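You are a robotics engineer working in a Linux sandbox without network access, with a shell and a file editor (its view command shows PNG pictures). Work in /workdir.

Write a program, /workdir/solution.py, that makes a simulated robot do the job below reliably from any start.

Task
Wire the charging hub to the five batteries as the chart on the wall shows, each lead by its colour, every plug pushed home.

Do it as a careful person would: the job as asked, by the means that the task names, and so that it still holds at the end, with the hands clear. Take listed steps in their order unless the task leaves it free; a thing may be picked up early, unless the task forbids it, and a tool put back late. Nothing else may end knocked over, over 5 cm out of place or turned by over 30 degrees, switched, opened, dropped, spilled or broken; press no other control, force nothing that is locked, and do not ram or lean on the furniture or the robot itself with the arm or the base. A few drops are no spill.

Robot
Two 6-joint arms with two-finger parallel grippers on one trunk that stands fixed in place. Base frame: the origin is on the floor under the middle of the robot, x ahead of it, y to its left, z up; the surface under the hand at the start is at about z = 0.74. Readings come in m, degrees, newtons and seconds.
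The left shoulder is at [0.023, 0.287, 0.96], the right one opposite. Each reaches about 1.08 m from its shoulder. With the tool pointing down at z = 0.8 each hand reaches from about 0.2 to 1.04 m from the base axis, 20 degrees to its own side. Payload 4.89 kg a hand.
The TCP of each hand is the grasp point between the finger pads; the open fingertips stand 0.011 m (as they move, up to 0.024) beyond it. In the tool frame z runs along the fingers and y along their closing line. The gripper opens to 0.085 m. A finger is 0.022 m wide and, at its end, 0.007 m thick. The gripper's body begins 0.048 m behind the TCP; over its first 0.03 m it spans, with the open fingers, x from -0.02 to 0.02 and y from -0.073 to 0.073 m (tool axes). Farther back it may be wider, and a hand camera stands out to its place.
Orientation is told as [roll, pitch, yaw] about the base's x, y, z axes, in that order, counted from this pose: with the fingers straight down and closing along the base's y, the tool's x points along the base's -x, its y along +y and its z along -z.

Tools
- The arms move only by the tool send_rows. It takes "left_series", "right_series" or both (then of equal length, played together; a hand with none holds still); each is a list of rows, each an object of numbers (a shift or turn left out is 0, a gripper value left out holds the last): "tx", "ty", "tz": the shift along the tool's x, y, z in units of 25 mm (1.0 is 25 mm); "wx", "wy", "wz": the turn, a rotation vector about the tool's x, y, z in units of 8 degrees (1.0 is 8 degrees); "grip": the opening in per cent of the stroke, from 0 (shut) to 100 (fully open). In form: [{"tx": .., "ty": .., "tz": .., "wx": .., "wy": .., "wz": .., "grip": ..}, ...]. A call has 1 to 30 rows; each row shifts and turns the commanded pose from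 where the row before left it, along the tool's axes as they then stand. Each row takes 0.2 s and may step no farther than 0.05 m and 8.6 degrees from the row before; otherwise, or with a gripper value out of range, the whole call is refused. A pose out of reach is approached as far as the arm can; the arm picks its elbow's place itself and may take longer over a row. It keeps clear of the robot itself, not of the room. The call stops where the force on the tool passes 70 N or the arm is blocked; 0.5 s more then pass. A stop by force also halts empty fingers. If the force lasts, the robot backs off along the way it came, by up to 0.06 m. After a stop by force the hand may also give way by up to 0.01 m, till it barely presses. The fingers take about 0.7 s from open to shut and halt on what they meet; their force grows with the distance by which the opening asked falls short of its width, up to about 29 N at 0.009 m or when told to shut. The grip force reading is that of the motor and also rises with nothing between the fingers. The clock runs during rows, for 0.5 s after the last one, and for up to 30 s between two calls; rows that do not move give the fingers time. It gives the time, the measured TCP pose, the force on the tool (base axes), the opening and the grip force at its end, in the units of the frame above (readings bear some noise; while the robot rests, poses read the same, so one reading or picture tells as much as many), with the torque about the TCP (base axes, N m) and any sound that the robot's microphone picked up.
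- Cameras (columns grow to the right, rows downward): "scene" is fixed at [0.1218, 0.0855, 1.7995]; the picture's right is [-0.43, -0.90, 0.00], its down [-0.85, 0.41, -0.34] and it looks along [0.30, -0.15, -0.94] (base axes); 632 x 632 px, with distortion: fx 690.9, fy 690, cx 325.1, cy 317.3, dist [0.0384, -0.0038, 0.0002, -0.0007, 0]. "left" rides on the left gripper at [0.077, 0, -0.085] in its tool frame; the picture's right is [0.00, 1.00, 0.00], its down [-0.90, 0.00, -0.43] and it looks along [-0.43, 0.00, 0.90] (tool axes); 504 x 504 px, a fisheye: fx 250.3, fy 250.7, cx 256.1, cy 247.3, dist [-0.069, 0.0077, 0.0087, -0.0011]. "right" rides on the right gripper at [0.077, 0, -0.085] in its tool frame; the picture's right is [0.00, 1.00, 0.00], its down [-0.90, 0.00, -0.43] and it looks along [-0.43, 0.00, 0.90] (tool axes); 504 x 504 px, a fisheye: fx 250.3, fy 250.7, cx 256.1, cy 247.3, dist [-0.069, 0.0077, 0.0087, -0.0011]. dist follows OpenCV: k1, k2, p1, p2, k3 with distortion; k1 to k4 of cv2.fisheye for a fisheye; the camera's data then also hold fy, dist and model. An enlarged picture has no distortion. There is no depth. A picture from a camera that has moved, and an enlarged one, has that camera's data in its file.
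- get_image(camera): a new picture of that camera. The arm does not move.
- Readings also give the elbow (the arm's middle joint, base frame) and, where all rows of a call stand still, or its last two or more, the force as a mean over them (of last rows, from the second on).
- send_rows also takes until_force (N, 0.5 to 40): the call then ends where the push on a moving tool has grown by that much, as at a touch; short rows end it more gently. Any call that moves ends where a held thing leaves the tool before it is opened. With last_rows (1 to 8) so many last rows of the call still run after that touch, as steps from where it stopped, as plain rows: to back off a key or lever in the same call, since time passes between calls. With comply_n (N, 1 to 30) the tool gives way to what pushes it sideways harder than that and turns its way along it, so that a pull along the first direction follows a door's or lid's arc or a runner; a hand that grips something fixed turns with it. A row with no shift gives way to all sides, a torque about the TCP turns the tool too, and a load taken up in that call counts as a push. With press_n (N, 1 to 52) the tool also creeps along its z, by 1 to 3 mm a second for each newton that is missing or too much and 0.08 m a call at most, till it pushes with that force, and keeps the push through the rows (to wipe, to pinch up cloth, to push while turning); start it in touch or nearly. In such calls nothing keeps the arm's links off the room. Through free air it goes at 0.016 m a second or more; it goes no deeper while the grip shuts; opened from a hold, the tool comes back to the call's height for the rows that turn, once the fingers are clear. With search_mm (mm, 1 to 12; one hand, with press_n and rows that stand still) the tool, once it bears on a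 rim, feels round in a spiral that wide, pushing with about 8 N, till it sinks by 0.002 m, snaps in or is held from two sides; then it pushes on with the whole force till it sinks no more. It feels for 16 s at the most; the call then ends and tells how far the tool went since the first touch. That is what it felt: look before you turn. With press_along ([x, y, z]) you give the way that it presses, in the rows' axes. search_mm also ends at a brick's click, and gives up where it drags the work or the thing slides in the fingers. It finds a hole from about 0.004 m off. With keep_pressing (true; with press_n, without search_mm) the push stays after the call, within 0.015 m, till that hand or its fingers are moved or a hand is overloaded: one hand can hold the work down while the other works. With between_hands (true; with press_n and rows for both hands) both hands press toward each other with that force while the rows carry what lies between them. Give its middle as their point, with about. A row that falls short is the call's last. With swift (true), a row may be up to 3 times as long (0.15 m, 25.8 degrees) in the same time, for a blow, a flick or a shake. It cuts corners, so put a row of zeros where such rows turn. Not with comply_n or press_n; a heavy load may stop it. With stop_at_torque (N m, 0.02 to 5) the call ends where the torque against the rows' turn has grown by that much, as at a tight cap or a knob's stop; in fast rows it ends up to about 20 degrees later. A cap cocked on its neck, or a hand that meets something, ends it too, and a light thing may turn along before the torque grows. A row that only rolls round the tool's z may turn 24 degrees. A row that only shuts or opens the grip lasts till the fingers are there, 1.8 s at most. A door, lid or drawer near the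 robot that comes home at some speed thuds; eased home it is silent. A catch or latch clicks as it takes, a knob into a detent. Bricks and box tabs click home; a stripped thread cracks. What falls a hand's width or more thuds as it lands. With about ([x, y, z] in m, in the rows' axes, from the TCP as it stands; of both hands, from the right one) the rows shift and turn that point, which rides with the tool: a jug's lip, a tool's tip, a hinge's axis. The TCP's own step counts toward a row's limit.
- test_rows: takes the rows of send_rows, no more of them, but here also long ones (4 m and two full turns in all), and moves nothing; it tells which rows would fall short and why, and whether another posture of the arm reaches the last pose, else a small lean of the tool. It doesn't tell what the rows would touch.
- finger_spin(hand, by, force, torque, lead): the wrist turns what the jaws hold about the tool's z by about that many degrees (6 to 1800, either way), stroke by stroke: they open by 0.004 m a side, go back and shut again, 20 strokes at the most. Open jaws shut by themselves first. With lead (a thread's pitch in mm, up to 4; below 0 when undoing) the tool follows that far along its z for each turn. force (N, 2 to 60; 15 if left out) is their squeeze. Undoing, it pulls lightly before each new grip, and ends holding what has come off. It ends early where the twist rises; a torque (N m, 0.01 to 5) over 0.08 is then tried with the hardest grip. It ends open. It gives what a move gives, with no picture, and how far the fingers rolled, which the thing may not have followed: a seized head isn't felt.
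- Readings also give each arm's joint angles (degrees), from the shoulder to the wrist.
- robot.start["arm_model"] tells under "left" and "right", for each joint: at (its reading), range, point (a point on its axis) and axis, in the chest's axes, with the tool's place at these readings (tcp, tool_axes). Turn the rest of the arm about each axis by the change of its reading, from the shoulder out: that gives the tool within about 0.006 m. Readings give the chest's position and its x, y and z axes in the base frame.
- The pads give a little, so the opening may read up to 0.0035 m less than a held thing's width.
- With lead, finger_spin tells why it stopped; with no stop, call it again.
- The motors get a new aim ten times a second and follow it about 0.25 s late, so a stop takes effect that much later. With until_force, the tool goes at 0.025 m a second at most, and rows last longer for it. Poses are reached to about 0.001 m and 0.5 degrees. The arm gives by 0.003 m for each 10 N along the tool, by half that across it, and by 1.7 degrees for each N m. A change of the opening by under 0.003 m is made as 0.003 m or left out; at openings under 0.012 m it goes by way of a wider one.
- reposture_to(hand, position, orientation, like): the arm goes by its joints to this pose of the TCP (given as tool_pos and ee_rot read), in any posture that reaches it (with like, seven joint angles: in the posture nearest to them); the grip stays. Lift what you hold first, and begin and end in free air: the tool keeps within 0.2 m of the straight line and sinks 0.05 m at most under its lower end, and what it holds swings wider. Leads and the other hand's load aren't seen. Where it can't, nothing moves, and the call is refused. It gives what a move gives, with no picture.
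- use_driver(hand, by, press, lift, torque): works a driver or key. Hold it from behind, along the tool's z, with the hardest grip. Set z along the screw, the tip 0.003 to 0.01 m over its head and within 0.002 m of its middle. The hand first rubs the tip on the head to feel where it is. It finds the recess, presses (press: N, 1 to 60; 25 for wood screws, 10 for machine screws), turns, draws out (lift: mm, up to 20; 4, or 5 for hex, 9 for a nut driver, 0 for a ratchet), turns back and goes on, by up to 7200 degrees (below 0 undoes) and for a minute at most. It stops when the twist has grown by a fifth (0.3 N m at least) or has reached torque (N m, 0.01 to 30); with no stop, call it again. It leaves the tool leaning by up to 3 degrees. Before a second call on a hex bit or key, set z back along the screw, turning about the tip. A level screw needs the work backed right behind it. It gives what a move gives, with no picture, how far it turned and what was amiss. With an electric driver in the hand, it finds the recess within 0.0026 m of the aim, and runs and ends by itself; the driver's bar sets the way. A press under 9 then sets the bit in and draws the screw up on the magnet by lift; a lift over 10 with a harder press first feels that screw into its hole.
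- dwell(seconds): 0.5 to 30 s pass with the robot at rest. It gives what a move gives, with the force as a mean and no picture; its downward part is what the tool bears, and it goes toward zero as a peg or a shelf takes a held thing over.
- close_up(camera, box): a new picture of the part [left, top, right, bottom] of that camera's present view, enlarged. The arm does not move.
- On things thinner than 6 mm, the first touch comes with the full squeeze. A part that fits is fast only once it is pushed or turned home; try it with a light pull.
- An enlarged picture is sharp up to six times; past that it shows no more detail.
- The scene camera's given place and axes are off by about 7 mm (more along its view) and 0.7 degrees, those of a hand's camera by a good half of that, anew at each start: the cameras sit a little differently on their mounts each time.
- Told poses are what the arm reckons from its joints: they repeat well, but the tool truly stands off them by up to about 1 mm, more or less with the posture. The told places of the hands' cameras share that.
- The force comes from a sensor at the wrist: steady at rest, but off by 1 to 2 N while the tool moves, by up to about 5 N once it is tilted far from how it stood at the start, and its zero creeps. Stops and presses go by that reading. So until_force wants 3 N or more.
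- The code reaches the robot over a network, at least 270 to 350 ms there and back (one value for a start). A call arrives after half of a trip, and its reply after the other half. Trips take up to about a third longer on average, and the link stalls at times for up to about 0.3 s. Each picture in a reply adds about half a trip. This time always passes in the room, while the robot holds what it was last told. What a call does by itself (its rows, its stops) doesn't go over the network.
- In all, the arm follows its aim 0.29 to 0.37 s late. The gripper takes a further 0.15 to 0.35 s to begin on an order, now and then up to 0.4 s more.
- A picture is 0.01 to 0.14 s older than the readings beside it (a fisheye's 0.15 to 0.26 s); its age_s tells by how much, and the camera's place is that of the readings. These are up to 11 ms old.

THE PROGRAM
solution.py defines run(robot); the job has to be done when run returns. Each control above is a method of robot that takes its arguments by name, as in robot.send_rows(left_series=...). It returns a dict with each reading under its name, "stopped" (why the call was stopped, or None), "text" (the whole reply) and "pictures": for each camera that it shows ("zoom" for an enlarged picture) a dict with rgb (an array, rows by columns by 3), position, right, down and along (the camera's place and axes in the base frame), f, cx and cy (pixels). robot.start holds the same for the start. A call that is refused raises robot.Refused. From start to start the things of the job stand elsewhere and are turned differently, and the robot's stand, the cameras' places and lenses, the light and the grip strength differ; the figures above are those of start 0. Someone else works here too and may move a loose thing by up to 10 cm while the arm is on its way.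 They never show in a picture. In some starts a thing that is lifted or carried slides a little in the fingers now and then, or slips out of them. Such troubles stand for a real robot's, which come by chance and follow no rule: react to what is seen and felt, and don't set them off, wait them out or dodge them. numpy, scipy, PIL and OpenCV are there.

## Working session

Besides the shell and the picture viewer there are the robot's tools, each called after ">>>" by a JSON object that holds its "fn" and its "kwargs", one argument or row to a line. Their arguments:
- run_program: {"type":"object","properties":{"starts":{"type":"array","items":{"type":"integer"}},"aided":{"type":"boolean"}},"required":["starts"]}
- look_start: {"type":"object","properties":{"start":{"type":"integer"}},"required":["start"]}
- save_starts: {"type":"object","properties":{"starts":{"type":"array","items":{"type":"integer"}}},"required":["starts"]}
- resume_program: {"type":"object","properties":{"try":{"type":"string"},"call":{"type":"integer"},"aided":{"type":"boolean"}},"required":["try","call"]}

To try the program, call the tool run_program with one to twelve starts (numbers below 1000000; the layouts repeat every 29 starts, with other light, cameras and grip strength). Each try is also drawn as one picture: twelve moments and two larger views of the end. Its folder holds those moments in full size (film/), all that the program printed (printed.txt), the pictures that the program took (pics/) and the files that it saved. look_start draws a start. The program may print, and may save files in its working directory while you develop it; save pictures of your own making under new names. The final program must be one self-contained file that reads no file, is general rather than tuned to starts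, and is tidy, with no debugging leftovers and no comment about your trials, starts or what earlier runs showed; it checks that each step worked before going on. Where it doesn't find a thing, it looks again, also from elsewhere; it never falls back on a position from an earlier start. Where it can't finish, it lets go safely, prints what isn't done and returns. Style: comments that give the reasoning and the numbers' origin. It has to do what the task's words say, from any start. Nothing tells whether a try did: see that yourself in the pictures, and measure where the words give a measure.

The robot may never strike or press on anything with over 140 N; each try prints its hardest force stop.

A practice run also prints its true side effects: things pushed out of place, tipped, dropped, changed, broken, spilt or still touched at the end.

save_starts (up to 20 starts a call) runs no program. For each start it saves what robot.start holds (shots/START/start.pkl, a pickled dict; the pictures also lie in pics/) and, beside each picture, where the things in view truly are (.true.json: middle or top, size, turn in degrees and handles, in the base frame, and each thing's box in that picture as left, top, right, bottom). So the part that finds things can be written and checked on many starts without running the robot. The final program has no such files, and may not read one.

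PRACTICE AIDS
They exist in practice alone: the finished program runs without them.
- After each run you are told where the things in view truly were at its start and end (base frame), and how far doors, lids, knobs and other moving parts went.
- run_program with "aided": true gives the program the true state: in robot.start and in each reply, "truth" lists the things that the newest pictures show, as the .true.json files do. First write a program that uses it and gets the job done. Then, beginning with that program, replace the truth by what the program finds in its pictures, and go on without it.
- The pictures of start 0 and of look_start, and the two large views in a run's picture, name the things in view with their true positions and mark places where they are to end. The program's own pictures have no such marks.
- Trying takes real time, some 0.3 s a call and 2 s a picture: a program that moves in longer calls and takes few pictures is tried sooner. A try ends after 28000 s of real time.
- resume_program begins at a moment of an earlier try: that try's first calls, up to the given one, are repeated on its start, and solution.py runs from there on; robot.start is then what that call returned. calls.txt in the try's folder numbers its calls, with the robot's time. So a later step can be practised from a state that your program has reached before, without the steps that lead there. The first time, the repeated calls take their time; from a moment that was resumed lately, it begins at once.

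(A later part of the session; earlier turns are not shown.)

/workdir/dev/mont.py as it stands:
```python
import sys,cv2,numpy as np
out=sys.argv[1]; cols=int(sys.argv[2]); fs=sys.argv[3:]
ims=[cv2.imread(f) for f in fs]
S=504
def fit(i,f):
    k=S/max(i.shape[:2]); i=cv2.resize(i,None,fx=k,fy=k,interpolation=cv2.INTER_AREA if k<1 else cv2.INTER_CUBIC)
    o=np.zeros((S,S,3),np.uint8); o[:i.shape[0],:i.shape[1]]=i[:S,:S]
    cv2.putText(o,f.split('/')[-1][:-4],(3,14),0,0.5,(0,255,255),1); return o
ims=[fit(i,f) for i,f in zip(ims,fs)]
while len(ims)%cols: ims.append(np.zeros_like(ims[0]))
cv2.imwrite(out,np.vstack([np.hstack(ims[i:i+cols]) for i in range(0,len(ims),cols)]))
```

```bash
cd /workdir; cat dev/src/p1_base.py
```

```text
"""Wire the charging hub to the five batteries as the chart on the wall shows.

The hands first find both rows of ports, which also calibrates their cameras,
and read the chart.  Then the program loops: it looks over the bench, picks the
plug that is best done next, frees it if need be, grips it, measures how it
sits in the fingers, pushes it home and checks that it is home.

Lengths are in metres, angles in degrees, forces in newtons.  Sizes of hub,
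batteries and plugs are measured from enlarged pictures; sizes of the gripper
come from the robot's description.
"""
from collections import Counter, namedtuple
from dataclasses import dataclass, replace
from functools import lru_cache
from itertools import combinations, islice, permutations, product

import cv2
import numpy as np
from scipy.optimize import least_squares
from scipy.spatial.transform import Rotation

X, Y, Z = np.eye(3)

# --- The robot ---------------------------------------------------------------
ROW_SHIFT, ROW_TURN = 0.025, 8.0    # units of a row
MAX_ROWS = 30
STROKE = 0.0853                     # opening at grip 100
FINGERTIP = 0.024                   # nearly shut fingers end this far beyond the TCP
PAD_HALF_WIDTH, PAD_THICKNESS = 0.011, 0.007
CAMERA_PLACE = np.array([0.077, 0.0, -0.085])
WRIST_DISTANCE = 0.24               # from the TCP back to the wrist's joints
# The nearly shut gripper, as felt by touch: height above the fingertips, how far
# it stands out there beyond a pad's face, and its half width along the tool's x.
GRIPPER_OUTLINE = ((0.0, 0.020, 0.039, 0.051, 0.072, 0.090),
                   (0.007, 0.015, 0.020, 0.032, 0.046, 0.055),
                   (0.011, 0.0145, 0.0145, 0.0145, 0.0175, 0.020))
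FINGERS_DOWN = np.diag([-1.0, 1.0, -1.0])

# --- The things --------------------------------------------------------------
BENCH_GUESS = 0.74                  # as told; corrected once the ports are found
PORT_HEIGHT = 0.036                 # of every port's middle above the bench
WALL_DISTANCE = 0.16                # behind the ports
BENCH_DEPTH = 0.26                  # before them
BODY_LENGTH, BODY_THICKNESS, BODY_ROUNDING = 0.030, 0.009, 0.002    # of both kinds of plug
SLEEVE_LENGTH, SLEEVE_RADII = 0.010, (0.0037, 0.0025)
BLADE_THICKNESS = 0.004
CORD_LENGTH, CORD_RADIUS = 0.5, 0.00175

# A kind of plug, with the station that takes it.  The station is a box (length
# along the row, depth, height); a port is a frame round a hole, each given as
# (width, height), and shades are the grey levels of face, frame and hole.
Kind = namedtuple("Kind", "name hand width blade max_tilt labels pitch box frame hole shades")
WIDE = Kind("wide", "left", 0.017, 0.009, 10.0, "12345", 0.038, (0.220, 0.050, 0.062),
            (0.0143, 0.0070), (0.0130, 0.0057), (45, 100, 25))
SMALL = Kind("small", "right", 0.013, 0.006, 13.0, "ABCDE", 0.056, (0.266, 0.042, 0.084),
             (0.0110, 0.0055), (0.0097, 0.0042), (110, 75, 15))
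KINDS = (WIDE, SMALL)

# Colours as log(R/G) + i log(B/G), counted from the bench's own colour, so that
# a camera's exposure and colour cast drop out.  GREY is anything colourless.
COLOURS = {"red": 0.74 + 0.08j, "orange": 0.49 - 0.42j, "yellow": 0.09 - 0.88j,
           "green": -0.55 - 0.28j, "blue": -0.44 + 0.61j}
GREY = -0.10 + 0.13j

# --- The way of working ------------------------------------------------------
GRIP_PLACE = 0.021      # pads' middle behind the body's front: 6 mm of room at the port
GRIP_PLAY = 0.003       # on either side of a plug before the fingers shut
TRAVEL_HEIGHT = 0.125   # TCP above the bench: fingertips 17 mm above the batteries
NEAR_FACE = 0.065       # an upright hand can't grip a plug that lies nearer to the ports
HANDS_APART = 0.34      # along y, so that wrists and cameras can't meet at any yaw
TOUCH = 4.0             # the least force that the wrist tells from its noise, and a bit
MAX_TRIES = 24          # steps for one plug: a few ways of freeing it, and second tries


class GiveUp(Exception):
    """Something that the whole job needs could not be found."""


# --- Geometry ----------------------------------------------------------------
def unit(vector):
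    return vector / max(np.linalg.norm(vector), 1e-9)


def turned(yaw, tilt=0.0, lean=0.0):
    """Axes (as columns) that head along yaw, rolled by tilt, nose up by lean."""
    return Rotation.from_euler("ZXY", [yaw, tilt, -lean], degrees=True).as_matrix()


def angles_of(axes, near_yaw=0.0):
    """The inverse of turned(), with the yaw taken within 180 of near_yaw."""
    yaw, tilt, pitch = Rotation.from_matrix(axes).as_euler("ZXY", degrees=True)
    return np.array([near_yaw + (yaw - near_yaw + 180) % 360 - 180, tilt, -pitch])


def heading_of(way):
    return np.degrees(np.arctan2(way[1], way[0]))


def plane_grid(size, resolution):
    """Coordinates of the pixels of a centred picture: to the right, downward."""
    counts = np.round(np.array(size) / resolution / 2).astype(int)
    return np.meshgrid(*(np.arange(-n, n + 1) * resolution for n in counts))


class Pose:
    """A place of the TCP with the tool's yaw, tilt and lean.

    Yaw is where a held plug points, with the camera behind it.  Lean tips the
    top of the tool back toward the camera, tilt tips it to the right.
    """

    def __init__(self, position, angles=(0.0, 0.0, 0.0)):
        self.position = np.array(position, float)
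        self.angles = np.array(angles, float)
        self.axes = turned(*self.angles) @ FINGERS_DOWN

    def shifted(self, shift):
        return Pose(self.position + shift, self.angles)

    def at_height(self, z):
        return self.shifted((z - self.position[2]) * Z)

    def toward(self, other, share):
        return Pose(self.position + share * (other.position - self.position),
                    self.angles + share * (other.angles - self.angles))

    def point(self, local):
        return self.position + np.asarray(local) @ self.axes.T

    def gap(self, other):
        """A distance between poses, with a degree counted as a millimetre."""
        return (np.linalg.norm(self.position - other.position)
                + 0.001 * np.linalg.norm(self.angles - other.angles))


ORIGIN = Pose((0.0, 0.0, 0.0))


def looking_at(target, distance, yaw, slant, tilt=0.0):
    """The pose whose camera sees the target at this slant from straight down.

    The target comes to lie 21 degrees off the tool's z: near the middle of the
    picture, and clear of the fingertips, which begin at 31.
    """
    pose = Pose(target, (yaw, tilt, slant - 21.0))
    sight = np.array([-np.sin(np.radians(21.0)), 0.0, np.cos(np.radians(21.0))])
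    return pose.shifted(-pose.axes @ (CAMERA_PLACE + distance * sight))


# --- Pictures ----------------------------------------------------------------
class View:
    """A picture with its camera, put right by the error of the camera's mount."""

    def __init__(self, picture, mount_error, bench_chroma=0j):
        self.picture, self.rgb, self.bench_chroma = picture, picture["rgb"], bench_chroma
        told = np.array([picture["right"], picture["down"], picture["along"]])
        self.origin = picture["position"] + mount_error[:3] @ told
        self.axes = Rotation.from_rotvec(mount_error[3:]).as_matrix().T @ told
        self.focal = np.array([picture["f"], picture.get("fy", picture["f"])])
        self.centre = np.array([picture["cx"], picture["cy"]])

    def project(self, points):
        local = (np.asarray(points) - self.origin) @ self.axes.T
        across, along = local[..., :2], local[..., 2:]
        if self.picture.get("model") == "fisheye":
            radius = np.maximum(np.linalg.norm(across, axis=-1, keepdims=True), 1e-9)
            angle = np.arctan2(radius, along)
            bent = angle * np.polyval([*self.picture["dist"][::-1], 1.0], angle ** 2)
            return across * bent / radius * self.focal + self.centre
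        return across / np.maximum(along, 1e-6) * self.focal + self.centre

    def pixel_size(self, point):
        return np.linalg.norm(point - self.origin) / self.focal[0]

    def onto_plane(self, point, axis, level):
        """Where the line of sight through a point meets the plane axis . p = level."""
        sight = point - self.origin
        return self.origin + sight * (level - self.origin @ axis) / (sight @ axis)

    def rectify(self, centre, right, down, size, resolution):
        """The picture as if it were painted on a plane and seen square on."""
        a, b = plane_grid(size, resolution)
        pixels = self.project(centre + a[..., None] * right + b[..., None] * down)
        return cv2.remap(self.rgb, pixels.astype(np.float32), None, cv2.INTER_LINEAR)


def chroma(rgb):
    log = np.log(rgb.astype(np.float32) + 8)    # the 8 tames the noise of dark parts
    return log[..., 0] - log[..., 1] + 1j * (log[..., 2] - log[..., 1])


def colour_strengths(rgb, bench_chroma):
    """For each lead colour a picture that is about 1 on it and 0 elsewhere."""
    tint = chroma(rgb) - bench_chroma
    references = np.array(list(COLOURS.values()), np.complex64)[:, None, None]
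    nearest = (tint * np.conj(references / abs(references))).real.argmax(0)
    strength = np.minimum((tint / references).real, ((tint - GREY) / (references - GREY)).real)
    return {colour: np.where(nearest == i, strength[i].clip(0), 0).astype(np.float32)
            for i, colour in enumerate(COLOURS)}


def best_match(scores):
    """The highest score and its place (right, down) from the middle, in pixels."""
    row, column = np.unravel_index(scores.argmax(), scores.shape)
    place = np.array([column, row], float)
    for axis, line, index in ((0, scores[row], column), (1, scores[:, column], row)):
        if 0 < index < len(line) - 1:
            before, peak, after = line[index - 1:index + 2]
            place[axis] += 0.5 * (before - after) / min(before - 2 * peak + after, -1e-9)
    return float(scores[row, column]), place - (np.array(scores.shape[::-1]) - 1) / 2


# --- Arms --------------------------------------------------------------------
class Arm:
    """One arm with its gripper and camera.

    pose is what the arm last reported.  command is where it has been sent,
    which is what rows count from; the two differ while the tool presses.
    """

    def __init__(self, robot, name):
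        self.robot, self.name = robot, name
        self.side = 1 if name == "left" else -1
        self.shoulder = np.add(robot.start["chest position"],
                               robot.start["arm_model"][name]["point"][0])
        self.mount_error = np.zeros(6)
        self.bench_chroma = 0j
        self.shut = False
        self.read(robot.start, 0.0)
        self.command = self.pose
        lens = robot.start["pictures"][name]
        self.lens_axes = np.array([lens["right"], lens["down"], lens["along"]]) @ self.pose.axes

    def read(self, reply, near_yaw):
        turn = Rotation.from_euler("xyz", reply[self.name + "_ee_rot"], degrees=True)
        self.pose = Pose(reply[self.name + "_tool_pos"], angles_of(turn.as_matrix(), near_yaw))
        self.force = np.array(reply[self.name + "_contact_force"])
        self.opening = reply[self.name + "_gripper_width"]
        self.heard_snap = "snap" in reply.get("text", "")

    def follow(self, reply, poses):
        """Take in the reply to rows that led through the poses; true if it got there."""
        start, goal = self.command, poses[-1]
        self.read(reply, poses[len(poses) // 2].angles[0])
        miss = self.pose.position - goal.position
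        arrived = (np.linalg.norm(miss) < 0.008
                   and max(abs(self.pose.angles - goal.angles)) < 3 and not reply["stopped"])
        if reply["stopped"] and "lies on the row's line" in reply["stopped"]:
            nearest = min([start, *poses], key=lambda pose: pose.gap(self.pose))
            line = unit(goal.position - start.position)
            self.command = nearest.shifted(line * (line @ (self.pose.position - nearest.position)))
        elif not reply["stopped"] and np.linalg.norm(self.force) > max(3, 1000 * np.linalg.norm(miss)):
            self.command = goal     # it presses on something; the arm gives by 0.3 mm a newton
        elif arrived and goal.gap(self.pose) < 0.003:
            # Half of a small miss is the arm's scatter, half an error of this bookkeeping.
            self.command = Pose(goal.position + miss / 2, (goal.angles + self.pose.angles) / 2)
        else:       # stopped, or out of reach: the robot counts on from where the tool is
            self.command = self.pose
        return arrived

    def rows(self, poses):
        rows = []
        for last, pose in zip([self.command, *poses], poses):
            shift = (pose.position - last.position) @ last.axes / ROW_SHIFT
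            turn = Rotation.from_matrix(last.axes.T @ pose.axes).as_rotvec(degrees=True) / ROW_TURN
            rows.append(dict(zip(("tx", "ty", "tz", "wx", "wy", "wz"), map(float, (*shift, *turn)))))
        return rows

    def move(self, *path, **options):
        """Go through the poses; true if the arm got to the last one."""
        return move_together({self: path}, **options)

    def shift(self, way, **options):
        return self.move(self.command.shifted(way), **options)

    def relax(self):
        """Stop pressing on whatever the tool touches."""
        if np.linalg.norm(self.force) > TOUCH:
            self.move(self.pose)

    def open(self, opening):
        self.shut = False
        return self.move(self.command, opening=opening)

    def close(self):
        self.shut = True
        self.move(self.command, opening=0.0)

    def holds(self, width):
        """Whether something at least about that wide keeps the shut fingers apart."""
        return self.shut and self.opening > width - 0.0015

    def has_room(self, pose):
        """Whether the wrist stays clear of the robot's shoulder and trunk.

        The limits are those at which test_rows begins to refuse; this is only
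        a quick filter, and can_reach has the last word.
        """
        wrist = pose.point([0.0, 0.0, -WRIST_DISTANCE])
        return 0.278 < np.hypot(*(wrist - self.shoulder)[:2]) < 0.74 and wrist[0] > 0.225

    def can_reach(self, *path):
        rows = self.rows(in_steps({self: path}, 0.15, 30.0)[self])
        reply = self.robot.test_rows(**{self.name + "_series": rows})
        return not any("fall short" in key for key in reply)

    def look(self):
        picture = self.robot.get_image(camera=self.name)["pictures"][self.name]
        return View(picture, self.mount_error, self.bench_chroma)

    def zoom(self, point, radius):
        """An enlarged picture of all that lies within the radius of a point."""
        right, down, along = self.lens_axes @ self.pose.axes.T
        lens = dict(self.robot.start["pictures"][self.name], right=right, down=down,
                    along=along, position=self.pose.point(CAMERA_PLACE))
        view = View(lens, self.mount_error)
        half = np.clip(radius / view.pixel_size(point), 42, 200)    # 42 px: six times
        middle = np.clip(view.project(point), half, view.rgb.shape[0] - half)
        box = [int(v) for v in (*(middle - half), *(middle + half))]
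        picture = self.robot.close_up(camera=self.name, box=box)["pictures"]["zoom"]
        return View(picture, self.mount_error, self.bench_chroma)


def in_steps(paths, step, swing):
    """Each arm's path cut into poses that are a row apart, leg by leg in the same time."""
    steps = {arm: [] for arm in paths}
    for legs in zip(*(zip([arm.command, *path], path) for arm, path in paths.items())):
        count = 1 + int(max(max(np.linalg.norm(goal.position - start.position) / step,
                                np.linalg.norm(goal.angles - start.angles) / swing)
                            for start, goal in legs))
        for arm, (start, goal) in zip(paths, legs):
            steps[arm] += [start.toward(goal, (n + 1) / count) for n in range(count)]
    return steps


def move_together(paths, opening=None, step=0.045, **options):
    """Lead one or both arms through their poses; true if they all got there."""
    steps = in_steps(paths, step, 7.0)
    for first in range(0, max(map(len, steps.values())), MAX_ROWS):
        part = {arm: poses[first:first + MAX_ROWS] for arm, poses in steps.items()}
        series = {arm.name + "_series": arm.rows(poses) for arm, poses in part.items()}
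        if opening is not None:
            for rows in series.values():
                rows[0]["grip"] = float(np.clip(100 * opening / STROKE, 0, 100))
        reply = next(iter(steps)).robot.send_rows(**series, **options)
        if not all([arm.follow(reply, poses) for arm, poses in part.items()]):
            return False
    return True


def gripper_points(opening):
    """Points on the fingers, their links, the camera and the wrist, in the tool's axes."""
    heights = np.linspace(0, GRIPPER_OUTLINE[0][-1], 13)
    across = np.interp(heights, GRIPPER_OUTLINE[0], GRIPPER_OUTLINE[1]) + opening / 2
    along = np.interp(heights, GRIPPER_OUTLINE[0], GRIPPER_OUTLINE[2])
    fingers = [(i * x, j * y, FINGERTIP - h) for h, x, y in zip(heights, along, across)
               for i in (-1, 0, 1) for j in np.linspace(-1, 1, 9)]
    camera = [(x, y, -0.072) for x in (0.055, 0.085, 0.115) for y in (-0.022, 0.0, 0.022)]
    wrist = [(radius * np.cos(phase), radius * np.sin(phase), -back)
             for back, radius in ((0.09, 0.045), (0.12, 0.045), (0.15, 0.05), (WRIST_DISTANCE, 0.09))
             for phase in np.radians(range(0, 360, 30))]
    return np.array(fingers + camera + wrist)
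```

```bash
cd /workdir; cat dev/src/p3_plugs.py; cat dev/dbg0.py dev/dbg.py; cat dev/build.sh dev/mkresume.sh dev/resume_tpl.py dev/short.sh dev/f.sh
```

```text
# --- Plugs -------------------------------------------------------------------
@dataclass(frozen=True, eq=False)
class Plug:
    """A plug's pose: the middle of its body's front, and axes ahead, left, up."""
    colour: str
    kind: Kind
    front: np.ndarray
    axes: np.ndarray

    @property
    def key(self):
        return self.colour, self.kind

    @property
    def heading(self):
        return heading_of(self.axes[:, 0])

    @property
    def pitch(self):
        return np.degrees(np.arcsin(self.axes[2, 0]))

    @property
    def roll(self):
        return np.degrees(np.arctan2(self.axes[2, 1], self.axes[2, 2]))

    @property
    def on_its_side(self):
        return abs(self.roll) > 45

    @property
    def middle(self):
        return self.ahead(-BODY_LENGTH / 2)

    @property
    def tip(self):
        return self.ahead(self.kind.blade)

    @property
    def tail(self):
        return self.ahead(-BODY_LENGTH - SLEEVE_LENGTH)

    def ahead(self, distance):
        return self.front + distance * self.axes[:, 0]

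    def width_between(self, tilt):
        """The most that its body can measure between pads of this tilt."""
        doubt = 15 if abs(self.roll) > 3 else 0     # a picture tells a roll only roughly
        angles = np.radians(self.roll - tilt + np.linspace(-doubt, doubt, 7))
        return max(self.kind.width * abs(np.cos(angles)) + BODY_THICKNESS * abs(np.sin(angles)))

    def solids(self):
        return [self.front + points @ self.axes.T for points in plug_solids(self.kind)]

    def lowest(self):
        return min(self.solids()[0][:, 2].min(), self.tip[2] - BLADE_THICKNESS / 2)

    def moved(self, shift, turn=(0.0, 0.0, 0.0)):
        """Shifted along its own axes and turned about its middle."""
        axes = self.axes @ Rotation.from_rotvec(turn, degrees=True).as_matrix()
        front = self.middle + self.axes @ shift + BODY_LENGTH / 2 * axes[:, 0]
        return replace(self, front=front, axes=axes)

    def carried(self, start, end):
        """This plug after a ride with the tool from one pose to another."""
        turn = end.axes @ start.axes.T
        return replace(self, front=end.position + turn @ (self.front - start.position),
                       axes=turn @ self.axes)


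@lru_cache(maxsize=None)
def plug_solids(kind):
    """Points on a plug's convex parts: rounded body, sleeve, start of the cord."""
    signs = np.array([(i, j, k) for i in (-1, 1) for j in (-1, 1) for k in (-1, 1)])
    arc = np.array([unit(np.array(v, float)) for v in np.ndindex(3, 3, 3) if max(v) == 2])
    core = np.array([BODY_LENGTH, kind.width, BODY_THICKNESS]) / 2 - BODY_ROUNDING
    body = (signs[:, None] * (core + BODY_ROUNDING * arc)).reshape(-1, 3) - BODY_LENGTH / 2 * X
    phase = np.linspace(0, 2 * np.pi, 16, endpoint=False)[:, None]
    ring = np.cos(phase) * Y + np.sin(phase) * Z
    tail = BODY_LENGTH + SLEEVE_LENGTH
    sleeve = np.vstack([SLEEVE_RADII[0] * ring - BODY_LENGTH * X, SLEEVE_RADII[1] * ring - tail * X])
    cord = np.vstack([CORD_RADIUS * ring - tail * X, CORD_RADIUS * ring - (tail + 0.02) * X])
    return body, sleeve, cord


# A place on a cord: how far it is from the plug, and which way the plug lies.
CordPlace = namedtuple("CordPlace", "length point heading shows")


class TopView:
    """The lead colours on a level plane, seen from above with +x upward.

    Of two views, the first gives the left half and the second the right half.
    From afar cords are blurred and pale; such count too in the range of x that
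    is given as bare, where nothing but the bench lies behind them.
    """

    def __init__(self, views, centre, size, resolution, bare=(0.0, 0.0)):
        self.views, self.centre, self.resolution = views, np.array(centre, float), resolution
        halves = [colour_strengths(view.rectify(self.centre, -Y, -X, size, resolution), view.bench_chroma)
                  for view in views]
        rows, columns = halves[0]["red"].shape
        self.middle = (np.array([columns, rows]) - 1) / 2
        self.strength = {
            colour: np.hstack([halves[0][colour][:, :columns // 2],
                               halves[-1][colour][:, columns // 2:]]).clip(0, 1)
            for colour in COLOURS}
        # A lead ends at half its own strength.  Grey things reach about 0.3.
        smooth = {colour: cv2.GaussianBlur(strength, (0, 0), 0.6)
                  for colour, strength in self.strength.items()}
        peak = cv2.dilate(np.max(list(smooth.values()), axis=0), np.ones((5, 5)))
        x = self.centre[0] - plane_grid(size, resolution)[1]
        least = np.maximum(0.55 * peak, np.where((bare[0] < x) & (x < bare[1]), 0.12, 0.4))
        self.leads = {colour: (strength > least).astype(np.float32)
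                      for colour, strength in smooth.items()}

    def points(self, pixels):
        offset = (np.asarray(pixels) - self.middle) * self.resolution
        return self.centre - offset[..., :1] * Y - offset[..., 1:] * X

    def pixels(self, points):
        return self.middle - (np.asarray(points) - self.centre)[..., 1::-1] / self.resolution

    def sample(self, picture, points):
        pixels = self.pixels(points).astype(np.float32)
        return cv2.remap(picture, pixels.reshape(1, -1, 2), None, cv2.INTER_LINEAR).reshape(pixels.shape[:-1])

    def shows_at(self, point):
        """Where a point above the plane comes to lie in this picture."""
        return self.views[0 if point[1] > self.centre[1] else -1].onto_plane(point, Z, self.centre[2])

    def cut_out(self, picture, centre, heading, size):
        """A part of the picture, turned so that the heading points to the right."""
        half = np.round(np.array(size) / self.resolution / 2).astype(int)
        sin, cos = np.sin(np.radians(heading)), np.cos(np.radians(heading))
        turn = np.array([[-sin, cos], [-cos, -sin]])
        warp = np.column_stack([turn, self.pixels(centre) - turn @ half])
        return cv2.warpAffine(picture, warp, tuple(2 * half + 1),
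                              flags=cv2.INTER_LINEAR | cv2.WARP_INVERSE_MAP)

    def foreign(self, colour):
        """Where the leads of the other colours are."""
        return np.max([lead for name, lead in self.leads.items() if name != colour], axis=0)

    def thick(self, picture):
        """The parts of a picture of leads that are plugs: all that is over 9 mm wide."""
        width = int(0.0095 / self.resolution)
        return cv2.morphologyEx(picture, cv2.MORPH_OPEN, np.ones((width, width)))

    def crowding(self, plug, other=None):
        """What lies where the fingers must go: (blocked, cord at left, cord at right).

        Fingers can stand on a cord beside the plug, but neither on one that
        comes off its top nor on another plug.  All other leads count, unless the
        colour of one is given.
        """
        size, half_width = (0.05, 0.066), plug.kind.width / 2
        foreign = self.leads[other] if other else self.foreign(plug.colour)
        foreign = self.cut_out(foreign, self.shows_at(plug.ahead(-GRIP_PLACE)), plug.heading, size)
        thick = self.thick(foreign)
        a, b = plane_grid(size, self.resolution)
        beside = abs(a) < PAD_HALF_WIDTH + 0.002
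        under_fingers = beside & (abs(b) < half_width + GRIP_PLAY + PAD_THICKNESS + 0.001)
        cords = [foreign[under_fingers & (side * b < 0)].mean() > 0.025 for side in (1, -1)]
        over = (abs(b) < half_width - 0.0015) & (beside | (any(cords) & (0 < a) & (a < GRIP_PLACE)))
        return foreign[over].mean() > 0.05 or thick[under_fingers].mean() > 0.01, *cords

    def trace_cord(self, plug):
        """Follow the cord from a plug in steps of 6 mm for as long as it shows."""
        point, heading, places = self.shows_at(plug.tail), plug.heading, []
        turns, reach = np.arange(-32, 33, 4), np.arange(0.003, 0.02, 0.002)[:, None, None]
        for length in np.arange(0.006, CORD_LENGTH, 0.006):
            angles = np.radians(heading + turns)
            ways = -np.column_stack([np.cos(angles), np.sin(angles), 0 * angles])
            seen = self.sample(self.strength[plug.colour], point + reach * ways)
            best = np.argmax(seen.mean(0) - abs(turns) / 400)   # straight on where it is hidden
            point, heading = point + 0.006 * ways[best], heading + turns[best]
            places.append(CordPlace(length, point, heading, seen[:3, best].min() > 0.16))
            if len(places) > 8 and not any(place.shows for place in places[-9:]):
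                break
        while places and not places[-1].shows:
            places.pop()
        return places

    def covers(self, plug):
        """{colour: how near to the plug that lead lies on top of this one}."""
        places = [(0.0, plug.ahead(-back)) for back in np.arange(0.002, 0.04, 0.002)]
        places += [(place.length, place.point + forth * turned(place.heading)[:, 0])
                   for place in self.trace_cord(plug) if not place.shows for forth in (-0.001, 0.001, 0.003)]
        lengths, points = map(np.array, zip(*places))
        on_top = {colour: self.sample(lead, points) > 0.5
                  for colour, lead in self.leads.items() if colour != plug.colour}
        return {colour: lengths[seen].min() for colour, seen in on_top.items() if seen.any()}

    def plugs(self, colour):
        """The plugs of this colour, the most plug-like first.

        A disc of 11 mm nearly fits into a plug's body but not into a cord, so
        only the places that fill half of it need the full pattern.
        """
        a, b = plane_grid((0.011, 0.011), self.resolution)
        disc = (np.hypot(a, b) <= 0.0055).astype(np.float32)
        filled = cv2.filter2D(self.strength[colour], -1, disc / disc.sum())
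        found = []
        while len(found) < 4 and filled.max() > 0.5:
            peak = cv2.minMaxLoc(filled)[3]
            found.append(self.match_plug(colour, self.points(peak)))
            for place in (peak, self.pixels(found[-1][1].ahead(-0.02))):
                cv2.circle(filled, np.round(place).astype(int), int(0.026 / self.resolution), 0, -1)
        return [plug for score, plug in sorted(found, key=lambda item: -item[0]) if score > 0.72]

    def match_plug(self, colour, near):
        """Score and pose of the best fit of body, sleeve and start of cord.

        The pattern's width suits both kinds, which are told apart later.
        """
        width, half = 0.014, BODY_LENGTH / 2
        a, b = plane_grid((0.064, 0.032), self.resolution)
        half_width = np.select([a > half, a > -half, a > -half - SLEEVE_LENGTH],
                               [-1.0, width / 2, np.mean(SLEEVE_RADII)], CORD_RADIUS)
        pattern = ((half_width - abs(b)) / self.resolution + 0.5).clip(0, 1).astype(np.float32)
        pattern = cv2.GaussianBlur(pattern, (0, 0), 0.0012 / self.resolution)

        def fit(heading):
            part = self.cut_out(self.strength[colour], near, heading, (0.092, 0.044))
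            return *best_match(cv2.matchTemplate(part, pattern, cv2.TM_CCOEFF_NORMED)), heading

        rough = max(map(fit, range(-180, 180, 15)), key=lambda item: item[0])[2]
        score, place, heading = max(map(fit, range(rough - 9, rough + 10, 3)), key=lambda item: item[0])
        axes = turned(heading)
        front = near + axes @ [place[0] * self.resolution + half, -place[1] * self.resolution, 0]
        across = self.cut_out(self.strength[colour], front - half * axes[:, 0], heading, (0.016, 0.03))
        seen_width = (across.mean(1) > across.max() / 2).sum() * self.resolution
        return score, Plug(colour, WIDE if seen_width > WIDE.width - 0.001 else SMALL, front, axes)


def outside_distance(pixels, cloud):
    """How far the pixels lie outside the convex outline of a cloud of pixels."""
    hull = cloud[cv2.convexHull(cloud.astype(np.float32), returnPoints=False).ravel()]
    edges = np.roll(hull, -1, axis=0) - hull
    normals = edges[:, ::-1] * (1, -1) / np.maximum(np.linalg.norm(edges, axis=1), 1e-9)[:, None]
    return (pixels @ normals.T - (hull * normals).sum(1)).max(1)


# How far a plug may be from its guessed pose (ahead, left, up, roll, pitch, yaw),
# and by how much blur and shade may make its outline fatter or thinner.
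LYING = np.array([0.004, 0.004, 0.0005, 1.0, 3.0, 5.0, 0.0002])
TUMBLED = np.array([0.008, 0.006, 0.008, 25.0, 12.0, 10.0, 0.0001])
HELD = np.array([0.004, 0.001, 0.001, 8.0, 5.0, 1.0, 0.0004])
SLID = np.array([0.004, 0.001, 0.004, 8.0, 5.0, 1.0, 0.0004])
IN_PORT = np.array([0.002, 0.002, 0.001, 2.0, 3.0, 6.0, 0.0001])


class Outline:
    """The edge of a plug's colour in an enlarged picture, to fit its shape to."""

    def __init__(self, view, guess):
        self.view = view
        strength = colour_strengths(view.rgb, view.bench_chroma)[guess.colour]
        strength = cv2.GaussianBlur(strength, (0, 0), 1.0)
        inside = np.zeros(strength.shape, np.uint8)
        cv2.fillConvexPoly(inside, self.hull(guess).round().astype(np.int32), 1)
        level = np.percentile(strength[inside > 0], 75) if inside.any() else 0.0
        contours, _ = cv2.findContours((strength > level / 2).astype(np.uint8),
                                       cv2.RETR_EXTERNAL, cv2.CHAIN_APPROX_NONE)
        edge = np.vstack(contours)[::3, 0].astype(float) if level > 0.4 else np.zeros((0, 2))
        self.edge = edge[np.all((edge > 1) & (edge < np.array(strength.shape[::-1]) - 2), axis=1)]

    def hull(self, plug):
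        return cv2.convexHull(self.view.project(plug.solids()[0]).astype(np.float32))

    def distances(self, plug, fatness, pixels):
        """How far the pixels lie outside the plug, and the part that is nearest."""
        parts = [outside_distance(pixels, self.view.project(solid)) for solid in plug.solids()]
        return np.min(parts, axis=0) * self.view.pixel_size(plug.middle) + fatness, np.argmin(parts, axis=0)

    def fit(self, guess, spread, contact=None):
        """The plug that fits best, and the share of its outline that is borne out.

        One picture tells the distance poorly.  contact helps with that: given a
        plug, it tells how many tolerances that is off what it is known to touch.
        """
        def placed(values):
            steps = values * spread
            # Unbounded, the fatness would let one kind of plug pass for the other.
            return guess.moved(steps[:3], steps[3:6]), np.clip(values[6], -2.5, 2.5) * spread[6]

        def misfit(values, pixels, tolerance):
            plug, fatness = placed(values)
            errors = np.arctan(self.distances(plug, fatness, pixels)[0] / tolerance) * tolerance
            # Neighbouring pixels err alike: they count as 40 readings good to 0.2 mm.
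            return np.concatenate([errors / 0.0002 * np.sqrt(40 / len(pixels)), values,
                                   [contact(plug)] if contact else []])

        values = np.zeros(7)
        for tolerance in (min(0.003, spread[0]), 0.0008, 0.0003):
            distance, part = self.distances(*placed(values), self.edge)
            pixels = self.edge[(abs(distance) < 2.5 * tolerance) & (part < 2)]  # the cord may bend
            if len(pixels) < 20:
                return guess, 0.0
            values = least_squares(misfit, values, args=(pixels, tolerance), method="lm",
                                   xtol=1e-3, ftol=1e-3, max_nfev=120).x
        plug, fatness = placed(values)
        distance, part = self.distances(plug, fatness, self.edge)
        borne_out = 3 * np.sum((abs(distance) < 0.0005) & (part == 0))  # every third pixel is kept
        return plug, borne_out / cv2.arcLength(self.hull(plug), True)


def fit_loose_plug(view, rough, kinds, bench):
    """A loose plug's kind and pose, or None.

    Mostly it lies flat.  But its cord is springy and may turn it on its side or
    hold its tail up; then it still touches the bench somewhere.
    """
    def resting(kind, roll, pitch):
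        plug = replace(rough, kind=kind).moved(np.zeros(3), (0, -pitch, 0)).moved(np.zeros(3), (roll, 0, 0))
        seen_at = view.onto_plane(plug.middle, Z, plug.middle[2] + bench - plug.lowest())
        return replace(plug, front=plug.front + seen_at - plug.middle)

    def best(fits):
        return max(fits, key=lambda fit: fit[1])

    outline = Outline(view, rough)
    plug, share = best(outline.fit(resting(kind, 0, 0), LYING) for kind in kinds)
    if share < 0.8:
        other, other_share = best(
            outline.fit(resting(kind, roll, pitch), TUMBLED, lambda plug: (plug.lowest() - bench) / 0.001)
            for kind in kinds for roll, pitch in ((90, 0), (0, -15), (50, -15), (-50, -15)))
        if other_share > share + 0.08:      # more freedom always fits a little better
            plug, share = other, other_share
    if abs(plug.roll) > 90:     # both faces are alike
        plug = plug.moved(np.zeros(3), (180, 0, 0))
    return plug if share > 0.45 else None


# ======================= DEBUG (development only) =======================
import pickle as _pk, time as _time
np.set_printoptions(precision=4,suppress=True,linewidth=220)
_N=[0]; _T0=_time.time(); _TRUTH={}
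def keep(tag,view,**kw):
    _N[0]+=1; name=f'v{_N[0]:03d}_{tag}'
    _pk.dump(dict(picture=view.picture,truth=dict(_TRUTH),**kw),open(name+'.pkl','wb'))
    cv2.imwrite(name+'.jpg',view.rgb[...,::-1]); return name
class Spy:
    def __init__(s,robot): s.r=robot; s.start=robot.start; s.Refused=robot.Refused; s.n=0; s.t=0; s.last=None
    def __getattr__(s,name):
        f=getattr(s.r,name)
        def g(**kw):
            r=f(**kw); s.n+=1; s.t=r.get('t',s.t); s.last=r
            if r.get('truth') is not None and name in('get_image','close_up'):
                _TRUTH.clear(); _TRUTH.update({t['name']:t for t in r['truth']})
            if r.get('stopped') and 'changed by as much' not in r['stopped']: print(f'   [call {s.n} t {s.t}] STOPPED',r['stopped'])
            h=[l for l in r.get('text','').split('\n') if l.startswith('heard')]
            if h: print(f'   [call {s.n} t {s.t}]',h)
            return r
        return g

import sys as _sys
def _fmt(v):
    if isinstance(v,Plug): return f'<{v.colour} {v.kind.name} {np.round(v.middle*1000,1)} a{np.round([v.heading,v.roll,v.pitch],1)}>'
    if isinstance(v,Pose): return f'<{np.round(v.position*1000,1)} {np.round(v.angles,1)}>'
    if isinstance(v,Arm): return v.name
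    if isinstance(v,Kind): return v.name
    if isinstance(v,(View,TopView)): return '_'
    if isinstance(v,(tuple,list)): return '('+', '.join(map(_fmt,v))+')'
    if isinstance(v,(float,np.floating)): return f'{v:.4f}'
    return str(v)
_D=[0]; _J=[None]
def _say(*a): print(f'{_J[0].robot.n:4d} {_J[0].robot.t:6.1f} '+'  '*_D[0]+' '.join(map(_fmt,a)),flush=True)
def _trace(cls,name,before=True,extra=None):
    f=getattr(cls,name)
    def g(self,*a,**k):
        if before: _say(name,*a)
        _D[0]+=1
        try: r=f(self,*a,**k)
        finally: _D[0]-=1
        _say(name,'->',r,*(extra(self,a,r) if extra else ())); return r
    setattr(cls,name,g)
def _true(p):
    t=_TRUTH.get(f'{p.colour} {p.kind.name} plug')
    if not t: return ()
    return ('err',np.round(((p.tip+p.tail)/2-t['centre'])*1000,1),'true yaw',(t['yaw']+270)%360-180,'tilt',t['tilt'],t['foot_top_z'])
_zoom,_look=Arm.zoom,Arm.look
def _z(self,p,r):
    v=_zoom(self,p,r); v.name=keep(_sys._getframe(1).f_code.co_name.strip('<>'),v,err=self.mount_error,chroma=self.bench_chroma,pose=(self.pose.position,self.pose.angles),point=p,bench=_J[0].bench); return v
def _l(self):
    v=_look(self); j=_J[0]; v.name=keep('look_'+self.name,v,err=self.mount_error,chroma=self.bench_chroma,ports={k.name:p for k,p in j.ports.items()},home=[(c,k.name) for c,k in j.plugged],chart={(c,k.name):n for (c,k),n in j.chart.items()}); return v
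Arm.zoom,Arm.look=_z,_l
def _draw(view,p,guess,**kw):
    im=view.rgb.copy()
    for q in p.solids()[:2]: cv2.polylines(im,[cv2.convexHull((view.project(q)*16).astype(np.int32))],True,(255,255,255),1,cv2.LINE_AA,4)
    cv2.imwrite(view.name+'.jpg',im[...,::-1])
    d=_pk.load(open(view.name+'.pkl','rb')); d['guess']=(guess.colour,guess.kind.name,guess.front,guess.axes); d.update(kw); _pk.dump(d,open(view.name+'.pkl','wb'))
_fit=Outline.fit; _best=[0]
def _f(self,guess,spread,contact=None):
    p,s=_fit(self,guess,spread,contact)
    if spread is LYING or spread is TUMBLED: p.__dict__['share']=s
    else:
        _say('fit',self.view.name,p,round(s,2),'moved',np.round((p.front-guess.front)@guess.axes*1000,1),*_true(p)); _draw(self.view,p,guess)
    return p,s
Outline.fit=_f
_fl=fit_loose_plug
def fit_loose_plug(view,rough,kinds,bench):
    p=_fl(view,rough,kinds,bench)
    if p: _say('loose',view.name,p,round(p.__dict__.get('share',0),2),*_true(p))
    else: _say('loose NONE',view.name,rough)
    _draw(view,p or rough,rough,kinds=[k.name for k in kinds]); return p
_fp=find_port
def find_port(view,kind,guess,reach,margin=0.003):
    r=_fp(view,kind,guess,reach,margin)
    if margin<0.003: _say('port',None if r is None else np.round((r-guess)*1000,2))
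    return r
_mv=Arm.move
def _m(self,*path,**k):
    r=_mv(self,*path,**k); fr=_sys._getframe(1)
    if fr.f_code.co_name in('shift','relax'): fr=fr.f_back
    who=fr.f_code.co_name
    if who=='open' and fr.f_back.f_code.co_name=='seize': _say('light ->',self.opening,'asked',k['opening'],'force',_J[0].robot.last.get(self.name+'_grip_force'))
    elif who=='close': _say('close ->',self.opening,_J[0].robot.last.get(self.name+'_grip_force'),'z',round((self.pose.position[2]-FINGERTIP-_J[0].bench)*1000,1))
    elif who in('push_home','plug_in'):
        L=(fr if who=='plug_in' else fr.f_back).f_locals
        if L['held']: _say(' ',k.get('until_force',''),r,'tip',np.round((L['held'].carried(ORIGIN,self.pose).tip-L['port'])*1000,1),np.round(self.pose.angles,1),'F',self.force,self.opening)
    elif not r and 'until_force' not in k: _say('MOVE FAILED',who,self,self.pose,path[-1],self.force)
    elif not r and who in('carry','tow'): _say('FORCE STOP',who,self,self.pose,path[-1],self.force)
    return r
Arm.move=_m
_mt=move_together
def move_together(paths,*a,**k):
    r=_mt(paths,*a,**k)
    if len(paths)==2 and all(a.shut for a in paths): _say('joint',r,*[x for a in paths for x in (a.pose,a.force,a.opening)])
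    return r
_cr=Arm.can_reach
def _c(self,*p):
    r=_cr(self,*p)
    if not r: _say('NO REACH',self,p[-1],[v[:150] for k,v in _J[0].robot.last.items() if 'fall short' in k])
    return r
Arm.can_reach=_c
_trace(Job,'next_lead',False)
for _n in('pick_up','put_down','drag_out','tow','plug_in','inspect','move_aside','plug_in_again','hidden_plugs','tip_over'): _trace(Job,_n)
_trace(Job,'touch_down',False,lambda s,a,r:(a[0],a[1]))
_trace(Job,'carry',False,lambda s,a,r:(a[2],))
_trace(Job,'find_ports',False,lambda s,a,r:([p[[0,4]].ravel() for p in s.ports.values()],[x.mount_error for x in s.arms.values()]))
_trace(Job,'find_chart',False,lambda s,a,r:(''.join(f'{c[0]}{k.labels[n]} ' for (c,k),n in sorted(s.chart.items())),))
_sv=Job.survey
def _s(self,**k):
    r=_sv(self,**k)
    _say('survey',f'v{_N[0]:03d} real {_time.time()-_T0:.0f}',' '.join(f'{p.colour[0]}{p.kind.name[0].upper()}({(p.middle[0]-self.middle[0])*1000:.0f},{p.middle[1]*1000:.0f},{p.heading:.0f})' for p in r),'' if len(r)+len(self.plugged)==10 else 'MISSING')
    return r
Job.survey=_s
_run=run
def run(robot):
    robot=Spy(robot); init=Job.__init__
    def i(self,r): init(self,r); _J[0]=self
    Job.__init__=i
    import io,contextlib
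    log=open('log.txt','w'); real=_sys.stdout
    try:
        with contextlib.redirect_stdout(log): _run(robot)
    finally:
        log.close(); T=open('log.txt').read(); j=_J[0]
        print('home',len(j.plugged-j.short.keys()),'steps',sum(j.tries.values()),'drags',T.count('drag_out -> True'),'tows',T.count('tow -> True'),'putdowns',T.count('put_down ->'),'asides',T.count('move_aside -> True'),'snaps',T.count('heard: snap'),'pops',T.count('heard: pop'),'failedmoves',T.count('MOVE FAILED'),'real',round(_time.time()-_T0))
        for l in T.split('\n'):
            if l.startswith('Not done') or l.startswith('Stopped') or 'STOPPED' in l: print(l[:170])
#!/bin/bash
# build.sh [extra files]: solution.py = the parts (+ debugging or experiment files)
cd /workdir; cat dev/src/p*.py "$@" > solution.py; python -m py_compile solution.py
#!/bin/bash
# mkresume.sh run n start "only list"
sed "s/__ARGS__/('$1',$2,$3)/; s/__ONLY__/'$4'.split()/" /workdir/dev/resume_tpl.py > /workdir/dev/resume.py
/workdir/dev/build.sh dev/dbg0.py dev/dbg.py dev/resume.py

# ---- resume hook
_run2=run
def run(robot):
    import glob
    RUN,N,START=__ARGS__
    dl,dr=[_pk.load(open(glob.glob(f'/workdir/runs/{RUN}/v{n:03d}_look_*.pkl')[0],'rb')) for n in (N-1,N)]
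    st=dict(_pk.load(open(f'/workdir/shots/{START}/start.pkl','rb')))
    r=robot.dwell(seconds=0.5); st.update({k:v for k,v in r.items() if k!='pictures'})
    st['pictures']={c:robot.get_image(camera=c)['pictures'][c] for c in('left','right')}
    class R:
        start=st; Refused=robot.Refused
        def __getattr__(s,n): return getattr(robot,n)
    KN={k.name:k for k in KINDS}
    def fp(j):
        j.ports={KN[k]:p for k,p in dl['ports'].items()}; j.middle=np.mean([p[2] for p in j.ports.values()],axis=0); j.bench=j.middle[2]-PORT_HEIGHT
        j.chart={(c,KN[k]):n for (c,k),n in dl['chart'].items()}; j.plugged={(c,KN[k]) for c,k in dl['home']}
        for arm,d in zip(j.arms.values(),(dl,dr)): arm.mount_error=d['err']; arm.bench_chroma=d['chroma']
    Job.find_ports=fp; Job.learn_colours=Job.find_chart=lambda j:None
    ONLY=__ONLY__
    if ONLY:
        lp=Job.loose_plugs
        def lp2(j):
            l=[p for p in lp(j) if p.colour[0]+p.kind.name[0].upper() in ONLY]
            if not l: raise GiveUp('experiment over')
            return l
        Job.loose_plugs=lp2
    _run2(R())
#!/bin/bash
# short.sh run : only the decisions and what went wrong
/workdir/dev/brief.sh $1 ${2:-150} | grep -vE "carry ->|plug_in (left|right)|joint True|pick_up -> \(\(|next_lead|(drag_out|tow|move_aside) (-> False)|touch_down|close ->|put_down (left|right)|find_|loose v|plug_in -> True|inspect|light ->" | sed -E 's/ real [0-9]+//; s/<([a-z])[a-z]+ ([a-z])[a-z]+ [^>]*>/\1\U\2/g'
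f () 
{ 
    sed -E 's/ +/ /g; s/0000//g; s/\[ /[/g; s/true yaw/ty/' runs/$1/log.txt | awk -v a=$2 -v b=$3 '{n=($1=="[call")?$2:$1} n>=a && n<=b' | cut -c1-${4:-175} | grep -v " port \[\|survey\|next_lead"
}
```

```bash
cd /workdir; ls runs | tail -30; . dev/f.sh; f 034_start1 340 365; echo; f 034_start5 222 240; echo; f 033_start26 208 228
```

```text
031_start19
031_start21
031_start24
031_start7
032_start12
032_start19
033_start0
033_start11
033_start18
033_start2
033_start21
033_start24
033_start26
033_start3
033_start4
033_start6
033_start7
033_start8
034_start1
034_start10
034_start13
034_start15
034_start20
034_start23
034_start26
034_start27
034_start5
034_start7
034_start8
034_start9
 342 626.2 hidden_plugs
 342 626.2 hidden_plugs -> (<blue wide [377.1 -144.8 746. ] a[71.9 0. 0. ]>)
 342 626.2 move_aside <blue wide [377.1 -144.8 746. ] a[71.9 0. 0. ]>
 346 633.8 move_aside -> False
 346 633.8 drag_out <blue wide [377.1 -144.8 746. ] a[71.9 0. 0. ]>
 346 633.8 drag_out -> False
 346 633.8 tow <blue wide [377.1 -144.8 746. ] a[71.9 0. 0. ]>
 352 647.1 touch_down -> 0.0001 right <[364.3 -226.8 764. ] [-72.1 0. 0. ]>
 353 648.8 close -> 0.0015 35.7000 z 0.1000
 357 658.0 tow -> True
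 [call 358 t 662.3] ['heard: pop']
 361 662.3 fit v089_check_port <blue small [574.3 -151.8 775.4] a[-0.1 0. 0. ]> 0. moved [0. 0. 0.] err [7.3 27.2 21.4] ty 54. tilt 56 (0.7360, 0.7710)
 361 662.3 pick_up (<blue small [566.7 -179.4 746. ] a[81. 0. 0.]>)
 361 662.3 pick_up -> ()
 363 662.3 move_aside <blue small [566.6 -179.6 746. ] a[81. 0. 0.]>
 363 662.3 move_aside -> False
 363 662.3 drag_out <blue small [566.6 -179.6 746. ] a[81. 0. 0.]>

 224 395.3 move_aside -> False
 224 395.3 drag_out <red wide [461.2 35. 745.8] a[66. 0. 0.]>
 224 395.3 drag_out -> False
 224 395.3 tow <red wide [461.2 35. 745.8] a[66. 0. 0.]>
 230 405.9 touch_down -> 0.0005 right <[408.9 -321.4 763.8] [66. 0. 0.]>
 231 407.5 close -> 0.0028 35.3000 z 0.6000
 235 414.3 tow -> True
 [call 236 t 418.5] ['heard: pop, pop']
 239 418.5 fit v072_check_port <green small [523.7 -208.6 775.5] a[0.2 0. 0. ]> 0. moved [0. 0. 0.] err [6.7 20.4 31.5] ty 2. tilt 90 (0.7400, 0.7490)
 240 418.5 fit v073_check_port <red small [523.8 -264.6 775.5] a[0.2 0. 0. ]> 0. moved [0. 0. 0.] err [113.8 40.4 28.5] ty 42. tilt 89 (0.7400, 0.7550)
 240 418.5 pick_up (<green small [515.5 -229.4 745.8] a[3. 0. 0.]>)

 208 342.9 move_aside <yellow small [433.8 -304.4 746. ] a[-48. 0. -0.]>
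 211 347.2 loose v059_examine <yellow small [435.6 -303. 744.4] a[-51.1 0.3 0.1]> 0.7500 err [-0.6 0.5 0.4] ty -51. tilt 90 (0.7400, 0.7490)
 214 354.3 touch_down -> -0.0004 right <[435.6 -303. 766. ] [-26.1 0. 0. ]>
 215 355.9 light -> 0.0132 asked 0.0130 force 0.8000
 216 357.5 close -> 0.0129 24.9000 z 1.7000
 217 359.9 put_down right <yellow small [-0.4 0. -21.3] a[-0. 0.1 -0. ]> <yellow small [435.6 -303. 744.4] a[-51.1 0.3 0.1]>
 220 371.8 carry -> True <[406.8 -350.5 783.7] [-96.6 0. 0. ]>
 223 378.7 put_down -> None
 223 378.7 move_aside -> True
 [call 224 t 383.6] ['heard: pop']
 227 383.6 fit v062_check_port <orange small [472.8 -321.4 775.1] a[-0. 0. 0.]> 0. moved [0. 0. 0.] err [25.8 -10.4 31.1] ty 45. tilt 90 (0.7400, 0.7490)
 227 383.6 move_aside <yellow small [406.2 -353.8 746. ] a[-81. 0. -0.]>
```

```bash
cd /workdir; sed -n 228,238p runs/034_start5/calls.txt | cut -c1-220; cat > solution.py <<'E'
import cv2, numpy as np
def run(robot):
    r=robot.dwell(seconds=0.5)
    print({k:v for k,v in r.items() if 'force' in k or 'width' in k or 'pos' in k or 'rot' in k})
    for c in ('scene','left','right'):
        p=robot.get_image(camera=c)['pictures'][c]; cv2.imwrite(f'q_{c}.png',p['rgb'][...,::-1])
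    p=robot.close_up(camera='right',box=[130,230,380,480])['pictures']['zoom']; cv2.imwrite('q_zoom.png',p['rgb'][...,::-1])
E
```

```text
228 400.6 s close_up
229 402.7 s send_rows
230 405.9 s send_rows
231 407.5 s send_rows
232 408.7 s send_rows
233 411.0 s send_rows
234 412.6 s send_rows
235 414.3 s send_rows
236 418.5 s send_rows
237 418.8 s get_image
238 419.4 s get_image
```

>>> {"fn": "resume_program", "kwargs": {
  "try": "034_start5",
  "call": 235
}}

```text
start 5: the program ran to its end; ended at 419 s after 5 calls; force stops 0; side effects: ch red lead is still touched; picture: runs/035_start5/film.png
truly, at the start (base frame, m): red lead middle [0.529, -0.169, 0.743]; red wide plug middle [0.506, 0.104, 0.746], turned 10.0 degrees; red small plug middle [0.533, -0.442, 0.744], turned 178.0 degrees; blue lead middle [0.312, -0.053, 0.742]; blue wide plug middle [0.316, 0.221, 0.744], turned -1.0 degrees; blue small plug middle [0.308, -0.327, 0.744], turned 179.0 degrees; yellow lead middle [0.523, -0.053, 0.742]; yellow wide plug middle [0.529, 0.219, 0.744], turned -7.0 degrees; yellow small plug middle [0.521, -0.323, 0.744], turned -174.0 degrees; green lead middle [0.431, -0.222, 0.742]; green wide plug middle [0.394, 0.05, 0.744], turned 8.0 degrees; green small plug middle [0.468, -0.492, 0.744], turned -172.0 degrees; orange lead middle [0.361, -0.148, 0.742]; orange wide plug middle [0.346, 0.126, 0.744], turned 3.0 degrees; orange small plug middle [0.376, -0.421, 0.744], turned -177.0 degrees
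truly, at the end (base frame, m): red lead middle [0.435, -0.244, 0.782]; red wide plug middle [0.448, -0.019, 0.748], turned -27.0 degrees; red small plug middle [0.524, -0.27, 0.779], turned -74.0 degrees; blue lead middle [0.311, -0.053, 0.742]; blue wide plug middle [0.316, 0.221, 0.744], turned -1.0 degrees; blue small plug middle [0.308, -0.327, 0.744], turned 179.0 degrees; yellow lead middle [0.445, -0.17, 0.757]; yellow wide plug middle [0.526, 0.045, 0.776], turned -90.0 degrees; yellow small plug middle [0.525, -0.377, 0.776], turned -90.0 degrees; green lead middle [0.392, -0.114, 0.751]; green wide plug middle [0.526, 0.007, 0.776], turned -90.0 degrees; green small plug middle [0.522, -0.209, 0.766], turned -88.0 degrees; orange lead middle [0.359, -0.148, 0.742]; orange wide plug middle [0.346, 0.126, 0.744], turned 3.0 degrees; orange small plug middle [0.376, -0.42, 0.744], turned -177.0 degrees
{'left_tool_pos': [0.4627, 0.0398, 0.8649], 'left_ee_rot': [0.1, -19.9, 66.0], 'left_contact_force': [-1.5, 1.3, -0.4], 'left_mean force': [-1.58, 1.3, -0.17], 'left_gripper_width': 0.0229, 'left_grip_force': 0.1, 'right_tool_pos': [0.4122, -0.3513, 0.8649], 'right_ee_rot': [0.1, -0.2, 96.0], 'right_contact_force': [0.5, 1.0, -2.1], 'right_mean force': [0.67, 0.91, -2.15], 'right_gripper_width': 0.0139, 'right_grip_force': 1.1, 'chest position': [-0.0, -0.0001, 0.9601]}
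```

```bash
cd /workdir; ls runs/035_start5; python dev/mont.py v/a.png 2 runs/035_start5/q_scene.png runs/035_start5/q_right.png runs/035_start5/q_zoom.png runs/035_start5/q_left.png
```

```text
calls.txt
film
film.png
pics
printed.txt
q_left.png
q_right.png
q_scene.png
q_zoom.png
solution.py
```

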